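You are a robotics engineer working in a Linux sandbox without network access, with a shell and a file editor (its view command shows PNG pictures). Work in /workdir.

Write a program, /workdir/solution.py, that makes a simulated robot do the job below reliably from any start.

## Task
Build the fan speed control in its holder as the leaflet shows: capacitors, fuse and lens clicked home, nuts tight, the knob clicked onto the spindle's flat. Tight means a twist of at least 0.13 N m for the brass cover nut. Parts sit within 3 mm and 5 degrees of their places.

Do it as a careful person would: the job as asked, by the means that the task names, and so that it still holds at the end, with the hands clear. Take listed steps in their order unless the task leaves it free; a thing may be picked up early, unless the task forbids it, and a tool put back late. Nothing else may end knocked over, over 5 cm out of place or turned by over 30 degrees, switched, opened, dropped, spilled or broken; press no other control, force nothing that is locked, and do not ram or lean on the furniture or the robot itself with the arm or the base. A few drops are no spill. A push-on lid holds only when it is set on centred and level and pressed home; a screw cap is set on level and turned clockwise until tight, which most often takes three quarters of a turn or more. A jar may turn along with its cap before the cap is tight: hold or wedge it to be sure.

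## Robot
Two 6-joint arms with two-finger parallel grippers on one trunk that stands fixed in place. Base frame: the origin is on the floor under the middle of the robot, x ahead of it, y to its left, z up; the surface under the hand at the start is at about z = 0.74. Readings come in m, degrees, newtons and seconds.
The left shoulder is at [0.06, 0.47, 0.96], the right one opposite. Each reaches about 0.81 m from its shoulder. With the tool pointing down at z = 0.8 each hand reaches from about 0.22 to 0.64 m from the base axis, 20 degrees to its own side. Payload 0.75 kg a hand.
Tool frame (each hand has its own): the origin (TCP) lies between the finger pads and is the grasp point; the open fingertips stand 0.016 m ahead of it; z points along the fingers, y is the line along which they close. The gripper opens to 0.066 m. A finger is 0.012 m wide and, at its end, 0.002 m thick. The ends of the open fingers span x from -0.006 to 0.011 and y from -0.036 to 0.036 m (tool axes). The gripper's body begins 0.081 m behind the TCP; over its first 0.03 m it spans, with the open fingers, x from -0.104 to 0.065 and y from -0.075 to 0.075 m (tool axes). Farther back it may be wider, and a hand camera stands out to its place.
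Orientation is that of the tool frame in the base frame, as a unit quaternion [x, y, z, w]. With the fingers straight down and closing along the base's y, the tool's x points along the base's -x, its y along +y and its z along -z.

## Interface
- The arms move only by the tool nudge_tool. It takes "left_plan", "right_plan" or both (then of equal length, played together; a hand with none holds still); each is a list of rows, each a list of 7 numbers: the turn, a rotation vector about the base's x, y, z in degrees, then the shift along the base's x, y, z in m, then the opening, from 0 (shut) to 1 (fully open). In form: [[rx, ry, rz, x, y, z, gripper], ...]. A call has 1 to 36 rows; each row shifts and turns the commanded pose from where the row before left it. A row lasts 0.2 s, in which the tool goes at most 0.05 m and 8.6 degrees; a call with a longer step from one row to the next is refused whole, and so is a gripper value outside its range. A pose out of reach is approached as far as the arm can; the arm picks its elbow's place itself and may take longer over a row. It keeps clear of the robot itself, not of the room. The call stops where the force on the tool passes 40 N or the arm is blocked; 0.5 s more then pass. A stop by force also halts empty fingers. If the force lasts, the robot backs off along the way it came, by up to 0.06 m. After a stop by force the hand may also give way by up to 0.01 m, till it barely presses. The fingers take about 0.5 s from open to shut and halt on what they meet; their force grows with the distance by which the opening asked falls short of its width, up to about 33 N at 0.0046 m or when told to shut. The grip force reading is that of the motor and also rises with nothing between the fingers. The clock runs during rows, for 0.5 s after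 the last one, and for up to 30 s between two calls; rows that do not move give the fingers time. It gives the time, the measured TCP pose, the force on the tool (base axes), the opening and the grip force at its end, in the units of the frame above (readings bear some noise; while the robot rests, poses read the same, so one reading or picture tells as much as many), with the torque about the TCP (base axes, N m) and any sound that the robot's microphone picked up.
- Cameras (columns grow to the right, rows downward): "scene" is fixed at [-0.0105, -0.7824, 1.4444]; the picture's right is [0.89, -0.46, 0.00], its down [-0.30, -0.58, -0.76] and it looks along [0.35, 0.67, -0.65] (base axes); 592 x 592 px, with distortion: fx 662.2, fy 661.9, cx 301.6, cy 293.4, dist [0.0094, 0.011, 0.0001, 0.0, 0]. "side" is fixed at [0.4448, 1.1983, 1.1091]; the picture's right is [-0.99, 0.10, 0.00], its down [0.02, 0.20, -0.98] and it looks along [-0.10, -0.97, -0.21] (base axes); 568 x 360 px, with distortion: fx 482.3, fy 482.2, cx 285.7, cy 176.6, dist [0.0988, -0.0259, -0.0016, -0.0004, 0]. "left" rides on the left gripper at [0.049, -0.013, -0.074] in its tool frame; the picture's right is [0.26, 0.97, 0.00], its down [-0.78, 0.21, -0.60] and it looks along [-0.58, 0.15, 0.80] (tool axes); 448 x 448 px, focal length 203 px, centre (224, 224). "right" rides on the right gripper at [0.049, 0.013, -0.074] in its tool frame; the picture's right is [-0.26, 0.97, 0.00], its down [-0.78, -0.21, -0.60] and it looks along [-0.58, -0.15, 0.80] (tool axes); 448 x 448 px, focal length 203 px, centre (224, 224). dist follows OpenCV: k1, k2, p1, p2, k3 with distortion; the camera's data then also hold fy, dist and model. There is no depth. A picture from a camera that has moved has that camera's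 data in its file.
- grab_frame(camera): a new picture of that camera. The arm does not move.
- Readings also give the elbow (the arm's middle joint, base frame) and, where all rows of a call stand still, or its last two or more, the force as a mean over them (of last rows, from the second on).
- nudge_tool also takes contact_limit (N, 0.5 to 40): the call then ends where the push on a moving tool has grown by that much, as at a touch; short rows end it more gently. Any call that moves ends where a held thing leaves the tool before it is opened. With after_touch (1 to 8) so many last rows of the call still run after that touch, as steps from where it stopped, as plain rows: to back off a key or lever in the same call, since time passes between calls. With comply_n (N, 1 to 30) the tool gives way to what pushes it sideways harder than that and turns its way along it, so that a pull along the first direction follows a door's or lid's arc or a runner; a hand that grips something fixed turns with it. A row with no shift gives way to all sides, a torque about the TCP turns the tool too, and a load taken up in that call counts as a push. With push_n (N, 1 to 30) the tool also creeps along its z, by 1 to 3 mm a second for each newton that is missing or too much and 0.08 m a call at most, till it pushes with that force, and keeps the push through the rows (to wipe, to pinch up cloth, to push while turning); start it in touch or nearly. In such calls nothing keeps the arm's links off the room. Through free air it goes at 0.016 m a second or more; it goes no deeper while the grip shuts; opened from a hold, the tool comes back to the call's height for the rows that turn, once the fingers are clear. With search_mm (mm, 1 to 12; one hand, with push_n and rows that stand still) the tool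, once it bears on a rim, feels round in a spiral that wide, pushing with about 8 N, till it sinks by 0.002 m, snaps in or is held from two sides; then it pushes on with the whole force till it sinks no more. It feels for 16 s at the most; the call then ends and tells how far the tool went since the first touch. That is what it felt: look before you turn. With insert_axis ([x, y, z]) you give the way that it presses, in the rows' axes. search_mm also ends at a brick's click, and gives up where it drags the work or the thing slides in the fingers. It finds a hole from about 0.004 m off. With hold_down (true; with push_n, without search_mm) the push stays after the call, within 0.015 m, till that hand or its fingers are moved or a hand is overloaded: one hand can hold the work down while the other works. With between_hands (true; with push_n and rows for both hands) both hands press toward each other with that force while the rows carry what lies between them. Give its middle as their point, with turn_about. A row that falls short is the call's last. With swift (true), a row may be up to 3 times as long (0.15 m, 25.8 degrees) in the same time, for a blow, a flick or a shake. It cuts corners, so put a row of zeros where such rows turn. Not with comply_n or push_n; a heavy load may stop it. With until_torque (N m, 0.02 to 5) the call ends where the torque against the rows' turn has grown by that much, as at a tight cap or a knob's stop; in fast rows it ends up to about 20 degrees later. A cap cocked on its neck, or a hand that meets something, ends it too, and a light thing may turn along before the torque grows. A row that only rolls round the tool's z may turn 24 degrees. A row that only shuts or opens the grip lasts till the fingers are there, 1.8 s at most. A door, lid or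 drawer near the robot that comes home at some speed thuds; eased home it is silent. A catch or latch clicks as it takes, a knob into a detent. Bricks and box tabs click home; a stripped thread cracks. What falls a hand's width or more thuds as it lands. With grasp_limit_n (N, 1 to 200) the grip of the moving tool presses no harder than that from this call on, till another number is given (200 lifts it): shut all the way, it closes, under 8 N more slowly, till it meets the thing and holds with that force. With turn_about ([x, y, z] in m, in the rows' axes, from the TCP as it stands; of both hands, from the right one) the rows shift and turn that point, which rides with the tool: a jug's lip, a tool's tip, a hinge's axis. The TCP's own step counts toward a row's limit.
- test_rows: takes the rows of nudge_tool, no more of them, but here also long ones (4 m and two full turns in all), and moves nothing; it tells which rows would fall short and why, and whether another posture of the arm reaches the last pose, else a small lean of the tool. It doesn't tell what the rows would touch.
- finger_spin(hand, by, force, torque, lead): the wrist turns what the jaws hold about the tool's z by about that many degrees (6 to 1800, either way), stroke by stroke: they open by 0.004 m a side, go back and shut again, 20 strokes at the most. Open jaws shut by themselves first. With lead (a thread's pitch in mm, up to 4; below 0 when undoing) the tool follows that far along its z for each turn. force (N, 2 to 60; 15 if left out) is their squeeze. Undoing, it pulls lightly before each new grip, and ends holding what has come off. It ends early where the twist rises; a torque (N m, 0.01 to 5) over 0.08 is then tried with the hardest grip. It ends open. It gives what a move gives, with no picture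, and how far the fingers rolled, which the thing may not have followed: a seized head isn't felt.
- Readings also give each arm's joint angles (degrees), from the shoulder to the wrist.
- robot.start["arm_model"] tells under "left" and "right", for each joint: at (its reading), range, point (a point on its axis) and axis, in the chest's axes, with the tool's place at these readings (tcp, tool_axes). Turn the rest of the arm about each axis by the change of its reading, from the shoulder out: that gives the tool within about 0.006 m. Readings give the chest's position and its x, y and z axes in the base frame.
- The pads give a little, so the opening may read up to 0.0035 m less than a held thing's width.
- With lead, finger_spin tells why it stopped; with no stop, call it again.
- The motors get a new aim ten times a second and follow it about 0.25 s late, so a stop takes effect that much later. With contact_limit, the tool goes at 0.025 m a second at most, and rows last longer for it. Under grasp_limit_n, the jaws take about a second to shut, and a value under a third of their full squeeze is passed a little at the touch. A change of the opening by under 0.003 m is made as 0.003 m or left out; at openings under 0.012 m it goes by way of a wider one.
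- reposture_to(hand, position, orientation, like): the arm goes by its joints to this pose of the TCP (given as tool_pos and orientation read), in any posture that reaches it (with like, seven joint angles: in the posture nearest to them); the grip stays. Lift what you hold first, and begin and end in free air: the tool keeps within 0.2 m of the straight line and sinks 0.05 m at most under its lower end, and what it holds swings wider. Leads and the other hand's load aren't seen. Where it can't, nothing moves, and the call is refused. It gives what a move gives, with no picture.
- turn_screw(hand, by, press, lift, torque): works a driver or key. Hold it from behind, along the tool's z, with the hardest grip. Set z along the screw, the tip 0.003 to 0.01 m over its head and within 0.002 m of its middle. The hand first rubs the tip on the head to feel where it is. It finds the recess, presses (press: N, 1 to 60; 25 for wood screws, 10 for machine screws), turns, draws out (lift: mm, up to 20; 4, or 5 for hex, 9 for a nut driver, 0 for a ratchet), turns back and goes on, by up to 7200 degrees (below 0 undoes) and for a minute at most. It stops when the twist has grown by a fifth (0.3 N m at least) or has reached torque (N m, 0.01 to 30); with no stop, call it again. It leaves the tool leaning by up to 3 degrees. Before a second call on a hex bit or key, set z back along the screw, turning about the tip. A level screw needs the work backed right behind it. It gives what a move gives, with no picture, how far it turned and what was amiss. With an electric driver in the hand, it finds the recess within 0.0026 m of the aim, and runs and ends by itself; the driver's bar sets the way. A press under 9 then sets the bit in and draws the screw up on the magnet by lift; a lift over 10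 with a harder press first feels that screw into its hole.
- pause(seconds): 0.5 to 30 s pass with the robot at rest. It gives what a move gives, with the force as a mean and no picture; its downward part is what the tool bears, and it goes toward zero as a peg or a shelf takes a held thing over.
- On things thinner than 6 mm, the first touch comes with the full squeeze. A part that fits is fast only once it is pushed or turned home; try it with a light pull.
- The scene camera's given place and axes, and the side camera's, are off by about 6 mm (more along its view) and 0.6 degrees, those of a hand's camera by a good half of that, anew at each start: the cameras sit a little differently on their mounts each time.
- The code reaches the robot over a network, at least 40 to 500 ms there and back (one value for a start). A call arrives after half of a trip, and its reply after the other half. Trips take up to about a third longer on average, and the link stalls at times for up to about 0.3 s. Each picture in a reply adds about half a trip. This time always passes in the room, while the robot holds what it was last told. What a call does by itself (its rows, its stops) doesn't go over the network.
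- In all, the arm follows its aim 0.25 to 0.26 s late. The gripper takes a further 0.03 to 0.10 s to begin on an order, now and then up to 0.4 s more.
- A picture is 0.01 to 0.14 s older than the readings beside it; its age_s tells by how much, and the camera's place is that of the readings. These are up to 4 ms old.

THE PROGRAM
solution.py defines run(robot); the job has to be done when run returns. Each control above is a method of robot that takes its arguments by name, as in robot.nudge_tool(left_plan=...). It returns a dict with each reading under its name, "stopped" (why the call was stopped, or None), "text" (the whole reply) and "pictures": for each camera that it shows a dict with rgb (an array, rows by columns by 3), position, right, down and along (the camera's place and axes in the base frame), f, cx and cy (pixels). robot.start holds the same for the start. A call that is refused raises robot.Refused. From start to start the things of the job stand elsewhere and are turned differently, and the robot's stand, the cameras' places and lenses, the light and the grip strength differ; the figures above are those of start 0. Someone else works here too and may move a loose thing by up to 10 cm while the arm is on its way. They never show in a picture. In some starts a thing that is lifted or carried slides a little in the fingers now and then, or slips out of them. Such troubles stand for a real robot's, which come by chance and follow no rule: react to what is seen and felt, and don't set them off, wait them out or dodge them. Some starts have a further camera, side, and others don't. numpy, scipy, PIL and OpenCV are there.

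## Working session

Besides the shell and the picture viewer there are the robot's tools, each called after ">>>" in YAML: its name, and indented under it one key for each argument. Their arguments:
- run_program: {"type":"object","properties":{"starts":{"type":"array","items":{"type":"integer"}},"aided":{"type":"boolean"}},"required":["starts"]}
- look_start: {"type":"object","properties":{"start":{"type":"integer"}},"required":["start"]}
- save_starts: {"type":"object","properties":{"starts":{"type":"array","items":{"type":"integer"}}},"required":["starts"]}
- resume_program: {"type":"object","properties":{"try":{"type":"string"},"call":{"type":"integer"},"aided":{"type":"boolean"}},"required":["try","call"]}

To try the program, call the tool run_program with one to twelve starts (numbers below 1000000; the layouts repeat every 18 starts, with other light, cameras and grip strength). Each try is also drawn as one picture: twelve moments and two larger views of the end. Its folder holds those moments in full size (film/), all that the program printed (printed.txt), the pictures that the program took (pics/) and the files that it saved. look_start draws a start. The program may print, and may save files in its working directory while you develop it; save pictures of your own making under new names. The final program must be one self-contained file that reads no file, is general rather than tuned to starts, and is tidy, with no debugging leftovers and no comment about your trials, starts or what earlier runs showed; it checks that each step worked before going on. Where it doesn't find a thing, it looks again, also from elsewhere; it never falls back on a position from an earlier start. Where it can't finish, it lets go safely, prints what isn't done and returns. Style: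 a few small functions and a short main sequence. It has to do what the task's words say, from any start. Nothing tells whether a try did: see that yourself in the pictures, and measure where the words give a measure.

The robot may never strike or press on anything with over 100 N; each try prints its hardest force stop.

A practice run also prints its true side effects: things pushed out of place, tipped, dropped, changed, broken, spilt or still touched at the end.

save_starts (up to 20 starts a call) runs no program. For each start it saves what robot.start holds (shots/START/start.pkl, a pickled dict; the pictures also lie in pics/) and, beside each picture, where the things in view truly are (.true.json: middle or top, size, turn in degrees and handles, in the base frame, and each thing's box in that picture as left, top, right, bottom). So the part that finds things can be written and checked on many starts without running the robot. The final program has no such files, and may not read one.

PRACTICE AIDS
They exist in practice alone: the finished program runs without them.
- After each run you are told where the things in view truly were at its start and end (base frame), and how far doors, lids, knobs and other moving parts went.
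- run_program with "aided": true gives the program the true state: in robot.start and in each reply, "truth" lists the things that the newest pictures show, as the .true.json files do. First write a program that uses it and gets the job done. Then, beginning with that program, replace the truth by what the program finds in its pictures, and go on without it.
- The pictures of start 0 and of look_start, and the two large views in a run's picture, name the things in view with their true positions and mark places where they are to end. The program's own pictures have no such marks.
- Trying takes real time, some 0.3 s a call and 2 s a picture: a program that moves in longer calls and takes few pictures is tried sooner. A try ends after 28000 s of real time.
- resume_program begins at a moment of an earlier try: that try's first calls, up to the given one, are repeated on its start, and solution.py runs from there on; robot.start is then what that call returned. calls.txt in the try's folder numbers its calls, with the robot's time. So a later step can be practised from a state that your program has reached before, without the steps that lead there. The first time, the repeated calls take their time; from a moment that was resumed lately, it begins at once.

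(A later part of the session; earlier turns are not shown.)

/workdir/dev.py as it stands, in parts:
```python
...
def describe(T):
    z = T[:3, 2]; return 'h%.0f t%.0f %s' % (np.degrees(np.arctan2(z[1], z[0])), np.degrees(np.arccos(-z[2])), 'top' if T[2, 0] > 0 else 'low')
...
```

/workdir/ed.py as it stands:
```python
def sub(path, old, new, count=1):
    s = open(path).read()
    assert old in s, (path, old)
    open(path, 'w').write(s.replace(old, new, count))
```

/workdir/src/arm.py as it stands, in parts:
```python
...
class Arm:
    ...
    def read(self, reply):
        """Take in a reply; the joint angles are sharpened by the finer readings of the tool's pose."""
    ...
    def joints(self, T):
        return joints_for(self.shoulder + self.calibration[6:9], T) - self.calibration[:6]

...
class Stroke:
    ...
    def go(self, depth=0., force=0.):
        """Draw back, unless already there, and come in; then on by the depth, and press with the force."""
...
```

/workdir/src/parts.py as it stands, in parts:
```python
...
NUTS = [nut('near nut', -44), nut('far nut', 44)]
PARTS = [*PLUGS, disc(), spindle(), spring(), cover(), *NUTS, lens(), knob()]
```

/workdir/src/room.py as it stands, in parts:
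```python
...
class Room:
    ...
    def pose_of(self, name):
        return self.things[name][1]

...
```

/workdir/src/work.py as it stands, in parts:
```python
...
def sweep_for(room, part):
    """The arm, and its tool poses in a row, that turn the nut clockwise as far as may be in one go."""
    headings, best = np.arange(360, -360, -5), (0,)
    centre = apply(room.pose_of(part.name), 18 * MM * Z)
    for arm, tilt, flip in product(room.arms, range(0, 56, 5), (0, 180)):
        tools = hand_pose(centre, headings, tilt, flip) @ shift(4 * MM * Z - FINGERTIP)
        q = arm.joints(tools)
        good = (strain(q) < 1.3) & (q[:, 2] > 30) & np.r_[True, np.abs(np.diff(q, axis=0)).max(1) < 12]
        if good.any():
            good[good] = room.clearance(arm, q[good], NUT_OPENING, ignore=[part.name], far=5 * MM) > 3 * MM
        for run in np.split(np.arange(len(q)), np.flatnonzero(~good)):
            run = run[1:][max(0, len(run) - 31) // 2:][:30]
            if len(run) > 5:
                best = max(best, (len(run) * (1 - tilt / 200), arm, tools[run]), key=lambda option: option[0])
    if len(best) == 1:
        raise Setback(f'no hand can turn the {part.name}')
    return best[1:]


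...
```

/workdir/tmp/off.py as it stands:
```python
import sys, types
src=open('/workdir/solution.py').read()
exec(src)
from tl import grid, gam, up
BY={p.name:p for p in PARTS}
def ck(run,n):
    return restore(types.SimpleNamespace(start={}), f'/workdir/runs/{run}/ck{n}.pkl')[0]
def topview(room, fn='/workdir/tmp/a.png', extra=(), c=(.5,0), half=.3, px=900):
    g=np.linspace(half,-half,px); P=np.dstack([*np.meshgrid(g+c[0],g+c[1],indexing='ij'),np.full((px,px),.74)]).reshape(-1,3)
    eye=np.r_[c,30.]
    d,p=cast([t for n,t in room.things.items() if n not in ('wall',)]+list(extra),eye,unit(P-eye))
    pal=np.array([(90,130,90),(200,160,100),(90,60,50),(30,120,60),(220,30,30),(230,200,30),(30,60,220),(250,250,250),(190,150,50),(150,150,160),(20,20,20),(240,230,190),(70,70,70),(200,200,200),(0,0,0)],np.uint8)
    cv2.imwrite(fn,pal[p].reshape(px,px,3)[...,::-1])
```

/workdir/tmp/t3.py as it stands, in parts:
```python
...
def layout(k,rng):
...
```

```bash
cd /workdir && sed -i 's/(q\[:, 2\] > 30)/(q[:, 2] > 35)/' src/work.py && ./mk dev.py && cat > tmp/sw.py <<'EOF'
exec(open('tmp/t3.py').read().split("for arg in sys.argv")[0])
rooms=[(r,ck(r,[l.split()[2] for l in open(f'runs/{r}/printed.txt') if 'CK' in l and 'known' in l][0])) for r in ('017_start13','017_start12','017_start1','017_start16','017_start8')]
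rooms+=[(k,layout(k,np.random.default_rng(0))) for k in (9,13,17,7)]
for n,room in rooms:
    B=room.pose_of('base')
    for p in PARTS[:-2]: room.things[p.name]=(p.shape,B@p.place)
    out=[]
    for p in NUTS:
        try: a,t=sweep_for(room,p); q=a.joints(t); out.append('%s %d %s q2max %.0f q3min %.0f'%(a.side[0],len(t)*5,describe(t[0]),q[:,1].max(),q[:,2].min()))
        except Setback: out.append('FAIL')
    print(n,out)
EOF
./py tmp/sw.py
```

```text
2036 solution.py
017_start13 ['r 105 h95 t35 low q2max 61 q3min 41', 'r 35 h55 t40 low q2max 65 q3min 36']
017_start12 ['r 135 h105 t30 low q2max 61 q3min 39', 'r 75 h70 t40 low q2max 63 q3min 38']
017_start1 ['l 130 h20 t30 low q2max 62 q3min 37', 'l 70 h-5 t40 low q2max 63 q3min 39']
017_start16 ['r 140 h115 t25 low q2max 61 q3min 37', 'r 80 h80 t35 low q2max 63 q3min 37']
017_start8 ['r 150 h125 t0 low q2max 46 q3min 62', 'r 150 h115 t15 low q2max 61 q3min 36']
9 ['l 150 h35 t15 low q2max 60 q3min 37', 'l 95 h10 t35 low q2max 64 q3min 36']
13 ['r 115 h100 t35 low q2max 63 q3min 37', 'r 45 h60 t40 low q2max 65 q3min 36']
17 ['r 145 h110 t30 low q2max 63 q3min 35', 'r 70 h70 t35 low q2max 63 q3min 38']
7 ['l 125 h15 t30 low q2max 63 q3min 36', 'l 70 h-5 t40 low q2max 65 q3min 36']
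```

```bash
cd /workdir && sed -i 's/(strain(q) < 1.3) & (q\[:, 2\] > 35)/(strain(q) < 1.6) \& (q[:, 2] > 35)/' src/work.py && grep -n "strain(q) < " src/work.py && ./mk dev.py && ./py tmp/sw.py
```

```text
249:        good = (strain(q) < 1.6) & (q[:, 2] > 35) & np.r_[True, np.abs(np.diff(q, axis=0)).max(1) < 12]
2036 solution.py
017_start13 ['r 105 h95 t35 low q2max 61 q3min 41', 'r 35 h55 t40 low q2max 65 q3min 36']
017_start12 ['r 135 h105 t30 low q2max 61 q3min 39', 'r 75 h70 t40 low q2max 63 q3min 38']
017_start1 ['l 130 h20 t30 low q2max 62 q3min 37', 'l 70 h-5 t40 low q2max 63 q3min 39']
017_start16 ['r 140 h115 t25 low q2max 61 q3min 37', 'r 80 h80 t35 low q2max 63 q3min 37']
017_start8 ['r 150 h125 t0 low q2max 46 q3min 62', 'r 150 h115 t15 low q2max 61 q3min 36']
9 ['l 150 h35 t15 low q2max 60 q3min 37', 'l 95 h10 t35 low q2max 64 q3min 36']
13 ['r 115 h100 t35 low q2max 63 q3min 37', 'r 45 h60 t40 low q2max 65 q3min 36']
17 ['r 145 h110 t30 low q2max 63 q3min 35', 'r 70 h70 t35 low q2max 63 q3min 38']
7 ['l 125 h15 t30 low q2max 63 q3min 36', 'l 70 h-5 t40 low q2max 65 q3min 36']
```

```bash
cd /workdir && cat > tmp/ed4.py <<'EOF'
from ed import sub
W='src/work.py'
sub(W,'''    """The arm, and its tool poses in a row, that turn the nut clockwise as far as may be in one go."""''','''    """The arm, and its tool poses in a row, that turn the nut clockwise as far as may be in one go.
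    A nearly straight elbow is hard to steer, so that way counts for less."""''')
sub(W,"for arm, tilt, flip in product(room.arms, range(0, 56, 5), (0, 180)):","for arm, tilt, flip, (elbow, worth) in product(room.arms, range(0, 56, 5), (0, 180), ((35, 1), (28, .55))):")
sub(W,"(q[:, 2] > 35)","(q[:, 2] > elbow)")
sub(W,"if len(run) > 5:","if len(run) > 4:")
sub(W,"(len(run) * (1 - tilt / 200), arm","((len(run) - 2) * worth * (1 - tilt / 200), arm")
EOF
./py tmp/ed4.py && ./mk dev.py && time ./py tmp/sw.py && ./py tmp/mock.py | tail -3 | cut -c1-100 && cp -r src src_018
```

```text
2037 solution.py
017_start13 ['r 105 h95 t35 low q2max 61 q3min 41', 'r 35 h55 t40 low q2max 65 q3min 36']
017_start12 ['r 135 h105 t30 low q2max 61 q3min 39', 'r 75 h70 t40 low q2max 63 q3min 38']
017_start1 ['l 130 h20 t30 low q2max 62 q3min 37', 'l 70 h-5 t40 low q2max 63 q3min 39']
017_start16 ['r 140 h115 t25 low q2max 61 q3min 37', 'r 80 h80 t35 low q2max 63 q3min 37']
017_start8 ['r 150 h125 t0 low q2max 46 q3min 62', 'r 150 h115 t15 low q2max 61 q3min 36']
9 ['l 150 h35 t15 low q2max 60 q3min 37', 'l 95 h10 t35 low q2max 64 q3min 36']
13 ['r 115 h100 t35 low q2max 63 q3min 37', 'r 45 h60 t40 low q2max 65 q3min 36']
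17 ['r 145 h110 t30 low q2max 63 q3min 35', 'r 70 h70 t35 low q2max 63 q3min 38']
7 ['l 125 h15 t30 low q2max 63 q3min 36', 'l 70 h-5 t40 low q2max 65 q3min 36']
  383 turned 16.3 [0.3007] [0.2083 0.2048 0.1968 0.2211] [ 3.2898  0.0176 11.358 ] [ 9.6906 -2.098  
  392 turned 16.3 [0.2845] [0.2083 0.2048 0.1968 0.2211] [ 3.2512  0.0212 11.2904] [ 9.6523 -2.0942 
[np.float64(2267.9163373973333), 0]
real	0m26.213s
user	0m24.815s
sys	0m1.360s
```

>>> run_program:
  starts: [1,2,5,6,7,9,10,11,13,14,15,17]
  aided: true

```text
start 1: the simulator could not run this start; take another

start 2: the simulator could not run this start; take another

start 5: the simulator could not run this start; take another

start 6: the simulator could not run this start; take another

start 7: the simulator could not run this start; take another

start 9: the simulator could not run this start; take another

start 10: the simulator could not run this start; take another

start 11: the simulator could not run this start; take another

start 13: the simulator could not run this start; take another

start 14: the simulator could not run this start; take another

start 15: the simulator could not run this start; take another

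start 17: the simulator could not run this start; take another
```

```bash
cd /workdir; ls runs | tail -14; cat tmp/mem.txt | head -40; free -m; ps aux --sort=-rss | head -8 | cut -c1-160; dmesg 2>/dev/null | tail -5
```

```text
017_start4
017_start8
018_start1
018_start10
018_start11
018_start13
018_start14
018_start15
018_start17
018_start2
018_start5
018_start6
018_start7
018_start9
bash: line 209: setsid: command not found
               total        used        free      shared  buff/cache   available
Mem:            3984         365        3618          13         230        3619
Swap:              0           0           0
USER       PID %CPU %MEM    VSZ   RSS TTY      STAT START   TIME COMMAND
root         1  0.7  0.3  67068 14784 ?        S<Ll 12:22   2:52 /process_api --firecracker-init --addr 0.0.0.0:2024 --max-ws-buffer-size 32768 --block-local-co
agent    17708  0.0  0.1   7112  4232 ?        R    19:09   0:00 ps aux --sort=-rss
agent    17710  0.0  0.0   7696  3376 ?        S    19:09   0:00 cut -c1-160
agent      445  0.0  0.0   6032  3268 ?        Ss   12:22   0:01 bash /dev/fd/3
agent    17699  0.0  0.0   6032  3260 ?        S    19:09   0:00 bash /dev/fd/3
agent    17709  0.0  0.0   7696  3260 ?        S    19:09   0:00 head -8
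```

```bash
cd /workdir && for d in runs/018_*; do echo $d $(ls $d | wc -l) $(ls $d | grep -v -E '^(v[0-9]|ck)' | tr '\n' ' ') $(ls -t $d | head -1) $(date -r $d/$(ls -t $d | head -1) +%T); done; tail -5 runs/018_start1/printed.txt | cut -c1-200; ls -la --time-style=full-iso runs/018_start1 | head -20
```

```text
runs/018_start1 25 pics printed.txt solution.py printed.txt 18:56:50
runs/018_start10 25 pics printed.txt solution.py printed.txt 19:08:51
runs/018_start11 25 pics printed.txt solution.py printed.txt 19:07:16
runs/018_start13 25 pics printed.txt solution.py printed.txt 19:07:19
runs/018_start14 28 pics printed.txt solution.py printed.txt 18:56:37
runs/018_start15 25 pics printed.txt solution.py printed.txt 19:08:01
runs/018_start17 28 pics printed.txt solution.py pics 18:56:13
runs/018_start2 25 pics printed.txt solution.py printed.txt 18:56:55
runs/018_start5 25 pics printed.txt solution.py pics 18:55:40
runs/018_start6 25 pics printed.txt solution.py printed.txt 19:07:39
runs/018_start7 25 pics printed.txt solution.py printed.txt 19:08:08
runs/018_start9 25 pics printed.txt solution.py printed.txt 19:07:40
   64 calibration right 9 [ 0.1  -0.14  0.29 -0.12 -0.23 -0.45  0.   -0.01 -1.08  0.44 -0.07 -0.11  0.   -0.11  0.02]
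  158 calibration left 9 [-0.22  0.09 -0.3   1.12  1.37 -1.95  0.83 -1.6  -1.7   0.02 -0.   -0.28 -0.09 -0.04 -0.01]
  179 find cover [(0.8, 0.75)]
  179 find contact disc [(0.81, 0.85)]
total 6852
drwxr-xr-x  4 agent agent   4096 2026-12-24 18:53:14.669389688 +0000 .
drwxr-xr-x 65 agent agent   4096 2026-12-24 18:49:06.937400813 +0000 ..
drwxr-xr-x  2 agent agent   4096 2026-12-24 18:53:45.861388287 +0000 .link
drwxr-xr-x  2 agent agent   4096 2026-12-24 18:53:45.813388289 +0000 pics
-rw-r--r--  1 agent agent    305 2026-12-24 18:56:50.349380002 +0000 printed.txt
-rw-r--r--  1 agent agent 107516 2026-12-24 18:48:22.869402792 +0000 solution.py
-rw-r--r--  1 agent agent 270497 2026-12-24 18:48:52.329401469 +0000 v1.png
-rw-r--r--  1 agent agent 275905 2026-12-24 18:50:35.881396819 +0000 v10.png
-rw-r--r--  1 agent agent 258365 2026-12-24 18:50:42.761396510 +0000 v11.png
-rw-r--r--  1 agent agent 329875 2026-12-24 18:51:25.981394569 +0000 v12.png
-rw-r--r--  1 agent agent 335006 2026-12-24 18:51:26.001394568 +0000 v13.png
-rw-r--r--  1 agent agent 334417 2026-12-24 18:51:38.965393986 +0000 v14.png
-rw-r--r--  1 agent agent 354538 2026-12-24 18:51:49.777393500 +0000 v15.png
-rw-r--r--  1 agent agent 341027 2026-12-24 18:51:58.593393104 +0000 v16.png
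-rw-r--r--  1 agent agent 347118 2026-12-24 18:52:09.093203896 +0000 v17.png
-rw-r--r--  1 agent agent 359651 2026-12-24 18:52:21.133392092 +0000 v18.png
-rw-r--r--  1 agent agent 351012 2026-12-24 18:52:30.553391669 +0000 v19.png
-rw-r--r--  1 agent agent 272390 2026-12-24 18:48:52.377401467 +0000 v2.png
-rw-r--r--  1 agent agent 327399 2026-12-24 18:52:44.417391046 +0000 v20.png
```

```bash
cd /workdir && rm -rf runs/018_*/v*.png; cat src/setup.py | sed -n 136,152p; cat src/vision.py | sed -n 1,165p
```

```text
def get_to_know(room):
    """Calibrate both arms on the base, and find the furniture and the parts."""
    views = []
    with room.careful():
        for arm in room.arms:
            room.take_turn(arm)
            first_look(room, arm)
            room.things['leaflet'] = (ANY_LEAFLET, room.pose_of('base') @ shift([.08, 0, TABLE_Z - BASE_Z]))
            calibrate(room, arm)
            report('calibration', arm.side, len(arm.sightings), arm.calibration * np.r_[[1] * 6, [1e3] * 6, [57] * 3], cal=arm.calibration, mount=arm.mount, base=room.pose_of('base'))
            views += survey(room, arm)
    del room.things['leaflet']
    map_furniture(room, views)
    for part in sorted(PARTS, key=lambda part: -np.prod(np.sort(np.ptp(part.shape.solids[0].corners, axis=0))[1:])):
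        find_among(room, views, part)
    for view in views: report('survey', view=view)
    return True


# ---------------------------------------------------------------- pictures

BARE, TABLE, WOOD, BROWN, BOARD, RED, YELLOW, BLUE, WHITE, BRASS, STEEL, BLACK, CREAM, FINGER, BACKDROP = range(-1, 14)
FAMILIES = (WHITE, STEEL, CREAM, BLACK, BARE), (YELLOW, BRASS), (RED,), (BLUE,), (WOOD,), (BLACK, BROWN)
# paint: colour (log red/green, log green/blue), its least and greatest share, its spread, and the
# darkest and lightest log brightness beside the table's
PAINTS = {TABLE: ((-.21, .09), .85, 1.25, .04, -1.1, .5), WOOD: ((.16, .25), .8, 1.2, .04, -.7, .6),
          BROWN: ((.17, .02), .65, 1.35, .045, -1., -.1), BOARD: ((-.55, .24), .7, 1.15, .07, -.9, .3),
          RED: ((.8, .03), .5, 1.7, .12, -.9, .7), YELLOW: ((.16, .83), .62, 1.6, .1, -.6, .8),
          BLUE: ((-.38, -.47), .45, 1.5, .11, -1., .6), WHITE: ((-.04, -.05), 0, 2.5, .045, -.05, 1.),
          BRASS: ((.2, .58), .76, 1.7, .08, -.9, .7), STEEL: ((.03, .05), -1, 2, .06, -.8, .5),
          BLACK: ((-.04, -.08), 0, 1.5, .06, -3., -.42), CREAM: ((.01, .09), .7, 1.5, .05, -.25, .8),
          FINGER: ((-.03, -.05), 0, 2, .06, -3., -.3), BACKDROP: ((0, -.03), -2, 2.5, .045, -.3, 1.)}
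PAIRS = np.array([[1., -1, 0], [0, 1, -1]]).T
Fit = namedtuple('Fit', 'pose information share length')


class View:
    """A hand camera's picture, with the camera's pose and the things that may hide others in it."""

    def __init__(self, picture, camera, fingers, table_colour):
        self.rgb = picture['rgb'].astype(np.float32)
        self.focal, self.centre = picture['f'], np.array([picture['cx'], picture['cy']]) - .5
        self.camera, self.fingers, self.maps = camera, fingers, {}
        self.expect([])
        logs = np.log(cv2.GaussianBlur(self.rgb, (0, 0), .7) + 12)
        colour = np.dstack([logs @ PAIRS, logs.max(2)]).astype(np.float32)
        self.table_colour = table_colour
        if table_colour is None:
            green = (colour[..., 0] < -.05) & (colour[..., 1] > .05) & (colour[..., 1] - colour[..., 0] > .22)
            self.table_colour = np.median(colour[green], 0) if green.any() else np.r_[PAINTS[TABLE][0], 5]
        for tolerance in (.09, .05):
            table = np.linalg.norm(colour[..., :2] - self.table_colour[:2], axis=2) < tolerance
            if table.mean() > .03:
                self.table_colour = np.r_[np.median(colour[table, :2], 0), np.percentile(colour[table, 2], 65)]
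        self.colour = colour - (self.table_colour - [*PAINTS[TABLE][0], 0]).astype(np.float32)

    def project(self, points):
        local = (points - self.camera[:3, 3]) @ self.camera[:3, :3]
        return local[..., :2] / np.maximum(local[..., 2:], 1e-3) * self.focal + self.centre

    def rays(self, pixels):
        return unit(np.c_[(pixels - self.centre) / self.focal, np.ones(len(pixels))]) @ self.camera[:3, :3].T

    def inside(self, pixels, border=3):
        return (np.abs(pixels - self.centre) < self.centre - border).all(-1)

    def expect(self, things, beyond=TABLE):
        """Note which known things the picture should show, besides the fingers, and what lies beyond them."""
        self.hiders = self.fingers + list(things)
        size = self.rgb.shape[0]
        grid = np.stack(np.meshgrid(*[np.arange(1.5, size, 4)] * 2), -1)
        depth, paint = cast(self.hiders, self.camera[:3, 3], self.rays(grid.reshape(-1, 2)))
        self.expected = np.where(np.isfinite(depth), paint, beyond).reshape(grid.shape[:2])

    def unexplained(self, paint):
        """0 where a finger, the backdrop or a known thing of about this paint should be, else 1."""
        alike = [FINGER, BACKDROP] + [other for family in FAMILIES if paint in family for other in family]
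        known = cv2.dilate(np.float32(np.isin(self.expected, alike)), np.ones((3, 3)))
        return 1 - cv2.resize(known, self.rgb.shape[:2], interpolation=cv2.INTER_NEAREST)

    def strangeness(self):
        """How unlike each pixel is to what should be there, from 0 to 1."""
        spread_out = lambda mask: cv2.resize(cv2.dilate(np.float32(mask), np.ones((3, 3))), self.rgb.shape[:2])
        return 1 - np.max([spread_out(self.expected == paint) * (np.sqrt(self.likeness(paint)) if paint in PAINTS else 1)
                           for paint in np.unique(self.expected)], 0)

    def likeness(self, paint):
        """How much each pixel looks like the paint, from 0 to 1."""
        if paint not in self.maps:
            hue, least, most, spread, darkest, lightest = PAINTS[paint]
            hue, light = np.float32(hue), self.colour[..., 2]
            share = np.clip(self.colour[..., :2] @ hue / (hue @ hue), least, most)
            off = ((self.colour[..., :2] - share[..., None] * hue) ** 2).sum(2) / spread ** 2
            self.maps[paint] = np.exp(-.5 * (off + ((light - light.clip(darkest, lightest)) / .15) ** 2))
        return self.maps[paint]


def sample(image, pixels):
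    pixels = pixels.astype(np.float32)
    return cv2.remap(image, pixels[..., 0], pixels[..., 1], cv2.INTER_LINEAR, borderMode=cv2.BORDER_REPLICATE)


def seen_edges(view, shape, T):
    """The shape's edge points in sight: place, pixel, tangent in pixels and the paints on both sides."""
    eye = view.camera[:3, 3]
    edges = shape.edges[shape.outline(apply(inverse(T), eye))]
    points = apply(T, edges[:, 0])
    pixels = view.project(points)
    keep = view.inside(pixels)
    points, pixels = points[keep], pixels[keep]
    tangents = view.project(points + edges[keep, 1] @ T[:3, :3].T) - pixels
    across = 1.2 * unit(tangents) @ [[0, 1], [-1, 0]]
    rays = view.rays(np.concatenate([pixels, pixels - across, pixels + across]))
    own_depth, own_paint = (a.reshape(3, -1) for a in cast([(shape, T)], eye, rays))
    depth, paint = (a.reshape(3, -1) for a in cast(view.hiders, eye, rays))
    distance = np.linalg.norm(points - eye, axis=1)
    keep = (own_depth[0] > distance - .3 * MM) & (depth.min(0) > distance - .5 * MM) & (paint != FINGER).all(0)
    paints = np.where(own_depth < depth, own_paint, paint)[1:]
    return points[keep], pixels[keep], tangents[keep], paints[:, keep]


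def edge_candidates(view, pixels, tangents, paints, reach):
    """For each edge point the three likeliest offsets of the edge in the picture, with their scores."""
    along = unit(tangents)[:, None]
    steps = np.arange(-np.ceil(reach) - 2, np.ceil(reach) + 2.1, .5)
    lines = pixels[:, None] + steps[:, None] * (along @ [[0, 1], [-1, 0]])
    profile = sum(sample(view.rgb, lines + k * along) for k in (-.8, 0, .8)) / 3
    change = np.linalg.norm(profile[:, 5:-1] - profile[:, 1:-5] + profile[:, 4:-2] - profile[:, 2:-4], axis=2)
    change /= np.sqrt(profile[:, 3:-3].mean(2) + 20)
    looks = np.zeros(paints.shape + steps.shape)
    for paint in np.unique(paints[paints >= 0]):
        rows = (paints == paint).any(0)
        like = sample(view.likeness(paint), lines[rows])
        for side in (0, 1):
            mine, theirs = paints[side, rows, None], paints[1 - side, rows, None]
            backing = (mine <= WOOD) & (theirs == paint) & (mine != paint)
            looks[side, rows] = np.maximum(looks[side, rows], (mine == paint) * like + backing * (1 - .8 * like) * np.where(mine < 0, 1, .7))
    before, peak, after = change[:, :-2], change[:, 1:-1], change[:, 2:]
    score = ((peak >= before) & (peak > after)) * peak ** 2 / (peak ** 2 + 9)
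    score = score * (.25 + .75 * looks[0, :, :-8]) * (.25 + .75 * looks[1, :, 8:])
    offset = steps[4:-4] + .25 * (before - after) / np.minimum(before - 2 * peak + after, -1e-6)
    best = np.argsort(-score, axis=1)[:, :3]
    return np.take_along_axis(offset, best, 1), np.take_along_axis(score, best, 1)


def edge_terms(view, shape, T, reach):
    """How each edge point moves across itself with the pose, where it may lie, and its weight."""
    points, pixels, tangents, paints = seen_edges(view, shape, T)
    if len(points) == 0:
        return np.zeros((0, 6)), np.zeros((0, 3)), np.zeros((0, 3)), np.zeros(0)
    across = unit(tangents) @ [[0, 1], [-1, 0]]
    slope = np.stack([((view.project(points + 1e-6 * e) - pixels) * across).sum(1) for e in np.eye(3)], 1) * 1e6
    slope = np.c_[slope, np.cross(points - T[:3, 3], slope)]
    weight = np.minimum(np.linalg.norm(tangents, axis=1) / 3, 1)
    return (slope, *edge_candidates(view, pixels, tangents, paints, reach), weight)


def spread(shifts, turns, frame=np.eye(4)):
    """Information matrix of a pose that is known to so many mm and degrees along the frame's axes."""
    sigma = np.r_[np.ones(3) * shifts * MM, np.radians(np.ones(3) * turns)]
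    axes = np.kron(np.eye(2), frame[:3, :3])
    return axes @ np.diag(sigma ** -2.) @ axes.T


def refine(views, shape, T, prior, reaches=(5, 3, 2, 1.5), centre=None):
    """Fit the pose to the edges in the views. Gives the pose, its information, the share of edges found and their length."""
    centre = T if centre is None else centre
    shapes = shape if isinstance(shape, list) else [shape] * len(views)
    for reach in reaches:
        terms = [edge_terms(view, seen, T, reach) for view, seen in zip(views, shapes)]
        slope, offset, score, weight = (np.concatenate(part) for part in zip(*terms))
        step, pull = np.zeros(6), prior @ step_between(T, centre)
        for sigma in np.geomspace(reach / 1.5, max(reach / 4, .45), 5):
            belief = score * np.exp(-.5 * ((offset - (slope @ step)[:, None]) / sigma) ** 2)
            belief /= belief.sum(1, keepdims=True) + .08
            found = weight * belief.sum(1)
            information = slope.T @ (slope * found[:, None])
            step = np.linalg.solve(information + prior, slope.T @ (weight * (belief * offset).sum(1)) + pull)
        T = nudged(T, step)
    return Fit(T, information, found.sum() / (weight.sum() + 2), weight.sum())
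```

```bash
cd /workdir && free -m && ls && wc -l src/*.py && cat mk && ls runs | tail -30
```

```text
               total        used        free      shared  buff/cache   available
Mem:            3984         324        3711          13         145        3660
Swap:              0           0           0
__pycache__
ba0.py
bb.py
d2.py
dev.py
ds.py
dv.py
ed.py
fb.py
fb2.py
kc.py
kin0.py
mk
order
ov.py
pics
py
runs
shots
sim.py
solution.py
specs.py
src
src_016
src_017
src_018
start0
tl.py
tmp
x_arm.py
x_base.py
   250 src/arm.py
   251 src/find.py
    59 src/geo.py
    57 src/kin.py
    85 src/main.py
    55 src/models.py
   141 src/parts.py
   170 src/plan.py
   108 src/room.py
   152 src/setup.py
   115 src/solid.py
   163 src/vision.py
   318 src/work.py
  1924 total
#!/bin/bash
# mk extra... : src files in order + extras -> solution.py
cd /workdir; cat $(for f in $(cat order); do echo src/$f.py; done) "$@" > solution.py; python -m py_compile solution.py && wc -l solution.py
015_start1
015_start4
016_start0
016_start1
016_start12
016_start2
016_start4
016_start5
016_start6
016_start9
017_start0
017_start1
017_start12
017_start13
017_start16
017_start3
017_start4
017_start8
018_start1
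018_start10
018_start11
018_start13
018_start14
018_start15
018_start17
018_start2
018_start5
018_start6
018_start7
018_start9
```

```bash
cd /workdir && cat src/geo.py src/kin.py src/solid.py
```

```text
from collections import namedtuple
from contextlib import contextmanager
from functools import cached_property
from itertools import product

import numpy as np
import cv2
from scipy.optimize import least_squares
from scipy.spatial import ConvexHull
from scipy.spatial.transform import Rotation

MM = 0.001
X, Y, Z = np.eye(3)


# ---------------------------------------------------------------- poses (4 x 4, single or stacked)

def unit(v):
    return v / np.maximum(np.linalg.norm(v, axis=-1, keepdims=True), 1e-12)


def pose(rotation=np.eye(3), position=np.zeros(3)):
    rotation, position = np.asarray(rotation, float), np.asarray(position, float)
    out = np.zeros(np.broadcast_shapes(rotation.shape[:-2], position.shape[:-1]) + (4, 4))
    out[..., :3, :3], out[..., :3, 3], out[..., 3, 3] = rotation, position, 1
    return out


def shift(position):
    return pose(position=position)


def turn(axis, degrees):
    angle, K = np.radians(np.asarray(degrees, float))[..., None, None], cross_matrix(axis)
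    return pose(np.eye(3) + np.sin(angle) * K + (1 - np.cos(angle)) * (K @ K))


def inverse(T):
    back = np.swapaxes(T[..., :3, :3], -1, -2)
    return pose(back, -(back @ T[..., :3, 3:])[..., 0])


def apply(T, points):
    return points @ np.swapaxes(T[..., :3, :3], -1, -2) + (T[:3, 3] if T.ndim == 2 else T[..., None, :3, 3])


def nudged(T, step):
    """T shifted by step[:3] and turned about its own origin by the rotation vector step[3:]."""
    return pose(Rotation.from_rotvec(step[3:]).as_matrix() @ T[:3, :3], T[:3, 3] + step[:3])


def step_between(A, B):
    between = B[..., :3, :3] @ np.swapaxes(A[..., :3, :3], -1, -2)
    vector = Rotation.from_matrix(between.reshape(-1, 3, 3)).as_rotvec().reshape(between.shape[:-1])
    return np.concatenate([B[..., :3, 3] - A[..., :3, 3], vector], -1)


def cross_matrix(v):
    return np.array([[0, -v[2], v[1]], [v[2], 0, -v[0]], [-v[1], v[0], 0]])


# ---------------------------------------------------------------- arm kinematics

UPPER_ARM, FOREARM, HAND = np.array([0.0595, 0, 0.3]), 0.3, 0.1997
JOINT_AXES = (Z, Y, Y, Z, Y, Z)
JOINT_LOW = np.array([-170, -100, 22, -165, 12, -168.])
JOINT_HIGH = np.array([170, 69.3, 165, 165, 120, 168.])
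JOINT_STOPS = JOINT_LOW - [4, 3, 8, 9, 9, 6], JOINT_HIGH + [4, .5, 9, 9, 5, 6]


def chain(shoulder, q):
    """Frames of the six joints and of the tool at joint angles q (degrees)."""
    links = (shoulder, 0 * Z, UPPER_ARM, FOREARM * Z, 0 * Z, 0 * Z)
    T, frames = np.eye(4), []
    for k in range(6):
        T = T @ shift(links[k]) @ turn(JOINT_AXES[k], q[..., k])
        frames.append(T)
    return frames + [T @ shift(HAND * Z)]


def jacobian(shoulder, q):
    """Shift and turn of the tool for each radian of each joint."""
    frames = chain(shoulder, q)
    axes = np.array([F[:3, :3] @ a for F, a in zip(frames, JOINT_AXES)])
    levers = frames[6][:3, 3] - np.array([F[:3, 3] for F in frames[:6]])
    return np.c_[np.cross(axes, levers), axes].T


def joints_for(shoulder, T):
    """Joint angles (elbow up, wrist bent down) that give the tool poses T."""
    wrist = T[..., :3, 3] - HAND * T[..., :3, 2] - shoulder
    span, upper = np.linalg.norm(wrist, axis=-1), np.linalg.norm(UPPER_ARM)
    bend = np.arccos(np.clip((span ** 2 - upper ** 2 - FOREARM ** 2) / (2 * upper * FOREARM), -1, 1))
    crank = np.arctan2(UPPER_ARM[0], UPPER_ARM[2])
    lean = np.arccos(wrist[..., 2] / span) - np.arctan2(FOREARM * np.sin(bend), upper + FOREARM * np.cos(bend))
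    q0, q1, q2 = np.degrees([np.arctan2(wrist[..., 1], wrist[..., 0]), lean - crank, bend + crank])
    R = inverse(turn(Z, q0) @ turn(Y, q1 + q2)) @ T
    q3, q4, q5 = np.degrees([np.arctan2(R[..., 1, 2], R[..., 0, 2]), np.arccos(np.clip(R[..., 2, 2], -1, 1)),
                             np.arctan2(R[..., 2, 1], -R[..., 2, 0])])
    return np.stack([q0, q1, q2, q3, q4, q5], -1)


def hand_pose(position, heading=0., tilt=0., flip=0.):
    """Tool pose whose fingers point down, tilted toward the heading; flip 180 puts the camera on top."""
    return shift(position) @ turn(Z, heading) @ turn(Y, 180 - np.asarray(tilt, float)) @ turn(Z, flip)


def gravity_load(shoulder, q):
    """Torque (N m) of the arm's own weight on each joint."""
    frames, load = chain(shoulder, q), np.zeros(np.shape(q))
    for link, centre, mass in ((1, (.02, 0, .2), .8), (2, (0, 0, .17), .75), (5, (-.01, 0, .07), .9)):
        point = (frames[link] @ np.r_[centre, 1])[..., :3]
        for k in range(6 if link == 5 else link + 1):
            moment = np.cross(point - frames[k][..., :3, 3], -9.81 * mass * Z)
            load[..., k] += (moment * (frames[k][..., :3, :3] @ JOINT_AXES[k])).sum(-1)
    return load


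# ---------------------------------------------------------------- shapes made of convex solids (given in mm)

class Solid:
    """A convex solid with one paint, its face planes and points along its edges."""

    def __init__(self, corners, paint, spacing=1.5):
        corners = np.asarray(corners, float) * MM
        hull = ConvexHull(corners)
        self.paint, self.corners = paint, corners[hull.vertices]
        self.planes, face = np.unique(hull.equations.round(9), axis=0, return_inverse=True)
        self.middle = (corners.min(0) + corners.max(0)) / 2
        self.radius = np.linalg.norm(corners - self.middle, axis=1).max()
        rows = []
        for i, k in np.argwhere(face[hull.neighbors] > face[:, None]):
            a, b = corners[np.delete(hull.simplices[i], k)]
            length = np.linalg.norm(b - a)
            count = max(1, round(length / (spacing * MM)))
            normals = self.planes[[face[i], face[hull.neighbors[i, k]]], :3].ravel()
            rows += [np.r_[a + (b - a) * (n + .5) / count, (b - a) / count, normals]
                     for n in range(count) if length > .2 * MM]
        self.edges = np.reshape(rows, (-1, 4, 3))


def block(x, y, z, paint, spacing=1.5):
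    return Solid([(a, b, c) for a in x for b in y for c in z], paint, spacing)


def lathe(profile, paint, at=(0, 0), sides=24):
    """A solid of revolution about z from (radius, height) pairs."""
    angles = np.arange(sides) * 2 * np.pi / sides
    ring = np.c_[np.cos(angles), np.sin(angles)] * (1 + 3.3 / sides ** 2)
    return Solid([(*(point * r + at), z) for r, z in profile for point in ring], paint)


def rod(radius, z, paint, at=(0, 0), sides=24):
    return lathe([(radius, z[0]), (radius, z[1])], paint, at, sides)


class Shape:
    def __init__(self, solids):
        self.solids = solids
        self.edges = np.concatenate([s.edges for s in solids])
        self.owner = np.concatenate([np.full(len(s.edges), k) for k, s in enumerate(solids)])
        self.corners = np.concatenate([s.corners for s in solids])
        self.middles = np.array([s.middle for s in solids])
        self.radii = np.array([s.radius for s in solids])
        self.low, self.high = self.corners.min(0), self.corners.max(0)
        self.middle = (self.low + self.high) / 2

    def distance(self, points, far=.03):
        """About how far the points lie outside the shape; infinite for those farther than far from its box."""
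        distance = np.full(points.shape[:-1], np.inf)
        beyond = np.maximum(self.low - points, points - self.high)
        near = (beyond[..., 0] < far) & (beyond[..., 1] < far) & (beyond[..., 2] < far)
        if near.any():
            inner = np.float32(np.c_[points[near], np.ones(near.sum())].T)
            distance[near] = np.min([(np.float32(solid.planes) @ inner).max(0) for solid in self.solids], 0)
        return distance

    @cached_property
    def patches(self):
        """Small pieces that make up the outer surface: their middles, normals times areas, and paints."""
        random, rows = np.random.default_rng(0), []
        area = np.prod(np.sort(self.high - self.low)[1:]) / 110
        for solid in self.solids:
            triangles = solid.corners[ConvexHull(solid.corners).simplices]
            normals = np.cross(triangles[:, 1] - triangles[:, 0], triangles[:, 2] - triangles[:, 0]) / 2
            normals *= np.sign(((triangles[:, 0] - solid.corners.mean(0)) * normals).sum(1))[:, None]
            areas = np.cumsum(np.linalg.norm(normals, axis=1))
            count = max(12, int(areas[-1] / area))
            picks = np.searchsorted(areas, (np.arange(count) + .5) / count * areas[-1])
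            points = (random.dirichlet(np.ones(3), count)[:, None] @ triangles[picks])[:, 0]
            rows.append(np.c_[points, unit(normals[picks]) * areas[-1] / count, np.full(count, solid.paint)])
        rows = np.concatenate(rows)
        rows = rows[self.distance(rows[:, :3] + unit(rows[:, 3:6]) * .2 * MM) > .1 * MM]
        return rows[:, :3], rows[:, 3:6], rows[:, 6].astype(int)

    def skin(self, spacing):
        """Points about so many mm apart all over the shape's surface."""
        points = [self.corners]
        for solid in self.solids:
            for triangle in solid.corners[ConvexHull(solid.corners).simplices]:
                n = int(np.ptp(triangle, axis=0).max() / (spacing * MM) * 2) + 1
                points.append(np.array([(i, j, n - i - j) for i in range(n + 1) for j in range(n + 1 - i)]) @ triangle / n)
        points = np.concatenate(points)
        return points[np.unique(np.round(points / (spacing * MM)), axis=0, return_index=True)[1]]

    @cached_property
    def skin_points(self):
        return self.skin(max(3, (self.high - self.low).max() / MM / 16))

    def outline(self, eye):
        """Mask of the edge points that show as an edge from the point eye."""
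        point, _, one, two = self.edges.transpose(1, 0, 2)
        faces_one, faces_two = ((eye - point) * one).sum(1) > 0, ((eye - point) * two).sum(1) > 0
        return (faces_one != faces_two) | (faces_one & ((one * two).sum(1) < .8))


def cast(scene, eye, rays):
    """Distance to, and paint of, the first thing that each ray meets in a list of (shape, pose)."""
    depth, paint = np.full(len(rays), np.inf), np.full(len(rays), -1)
    for shape, T in scene:
        origin, ways = (eye - T[:3, 3]) @ T[:3, :3], rays @ T[:3, :3]
        offset = shape.middles - origin
        near = (offset ** 2).sum(1) - np.maximum(ways @ offset.T, 0) ** 2 < shape.radii ** 2
        for k in np.flatnonzero(near.any(0)):
            solid, index = shape.solids[k], np.flatnonzero(near[:, k])
            slope = ways[index] @ solid.planes[:, :3].T + 1e-15
            t = -(solid.planes[:, :3] @ origin + solid.planes[:, 3]) / slope
            enter, leave = np.where(slope < 0, t, 0).max(1), np.where(slope > 0, t, np.inf).min(1)
            hit = (enter < leave) & (enter < depth[index])
            depth[index[hit]], paint[index[hit]] = enter[hit], solid.paint
    return depth, paint
```

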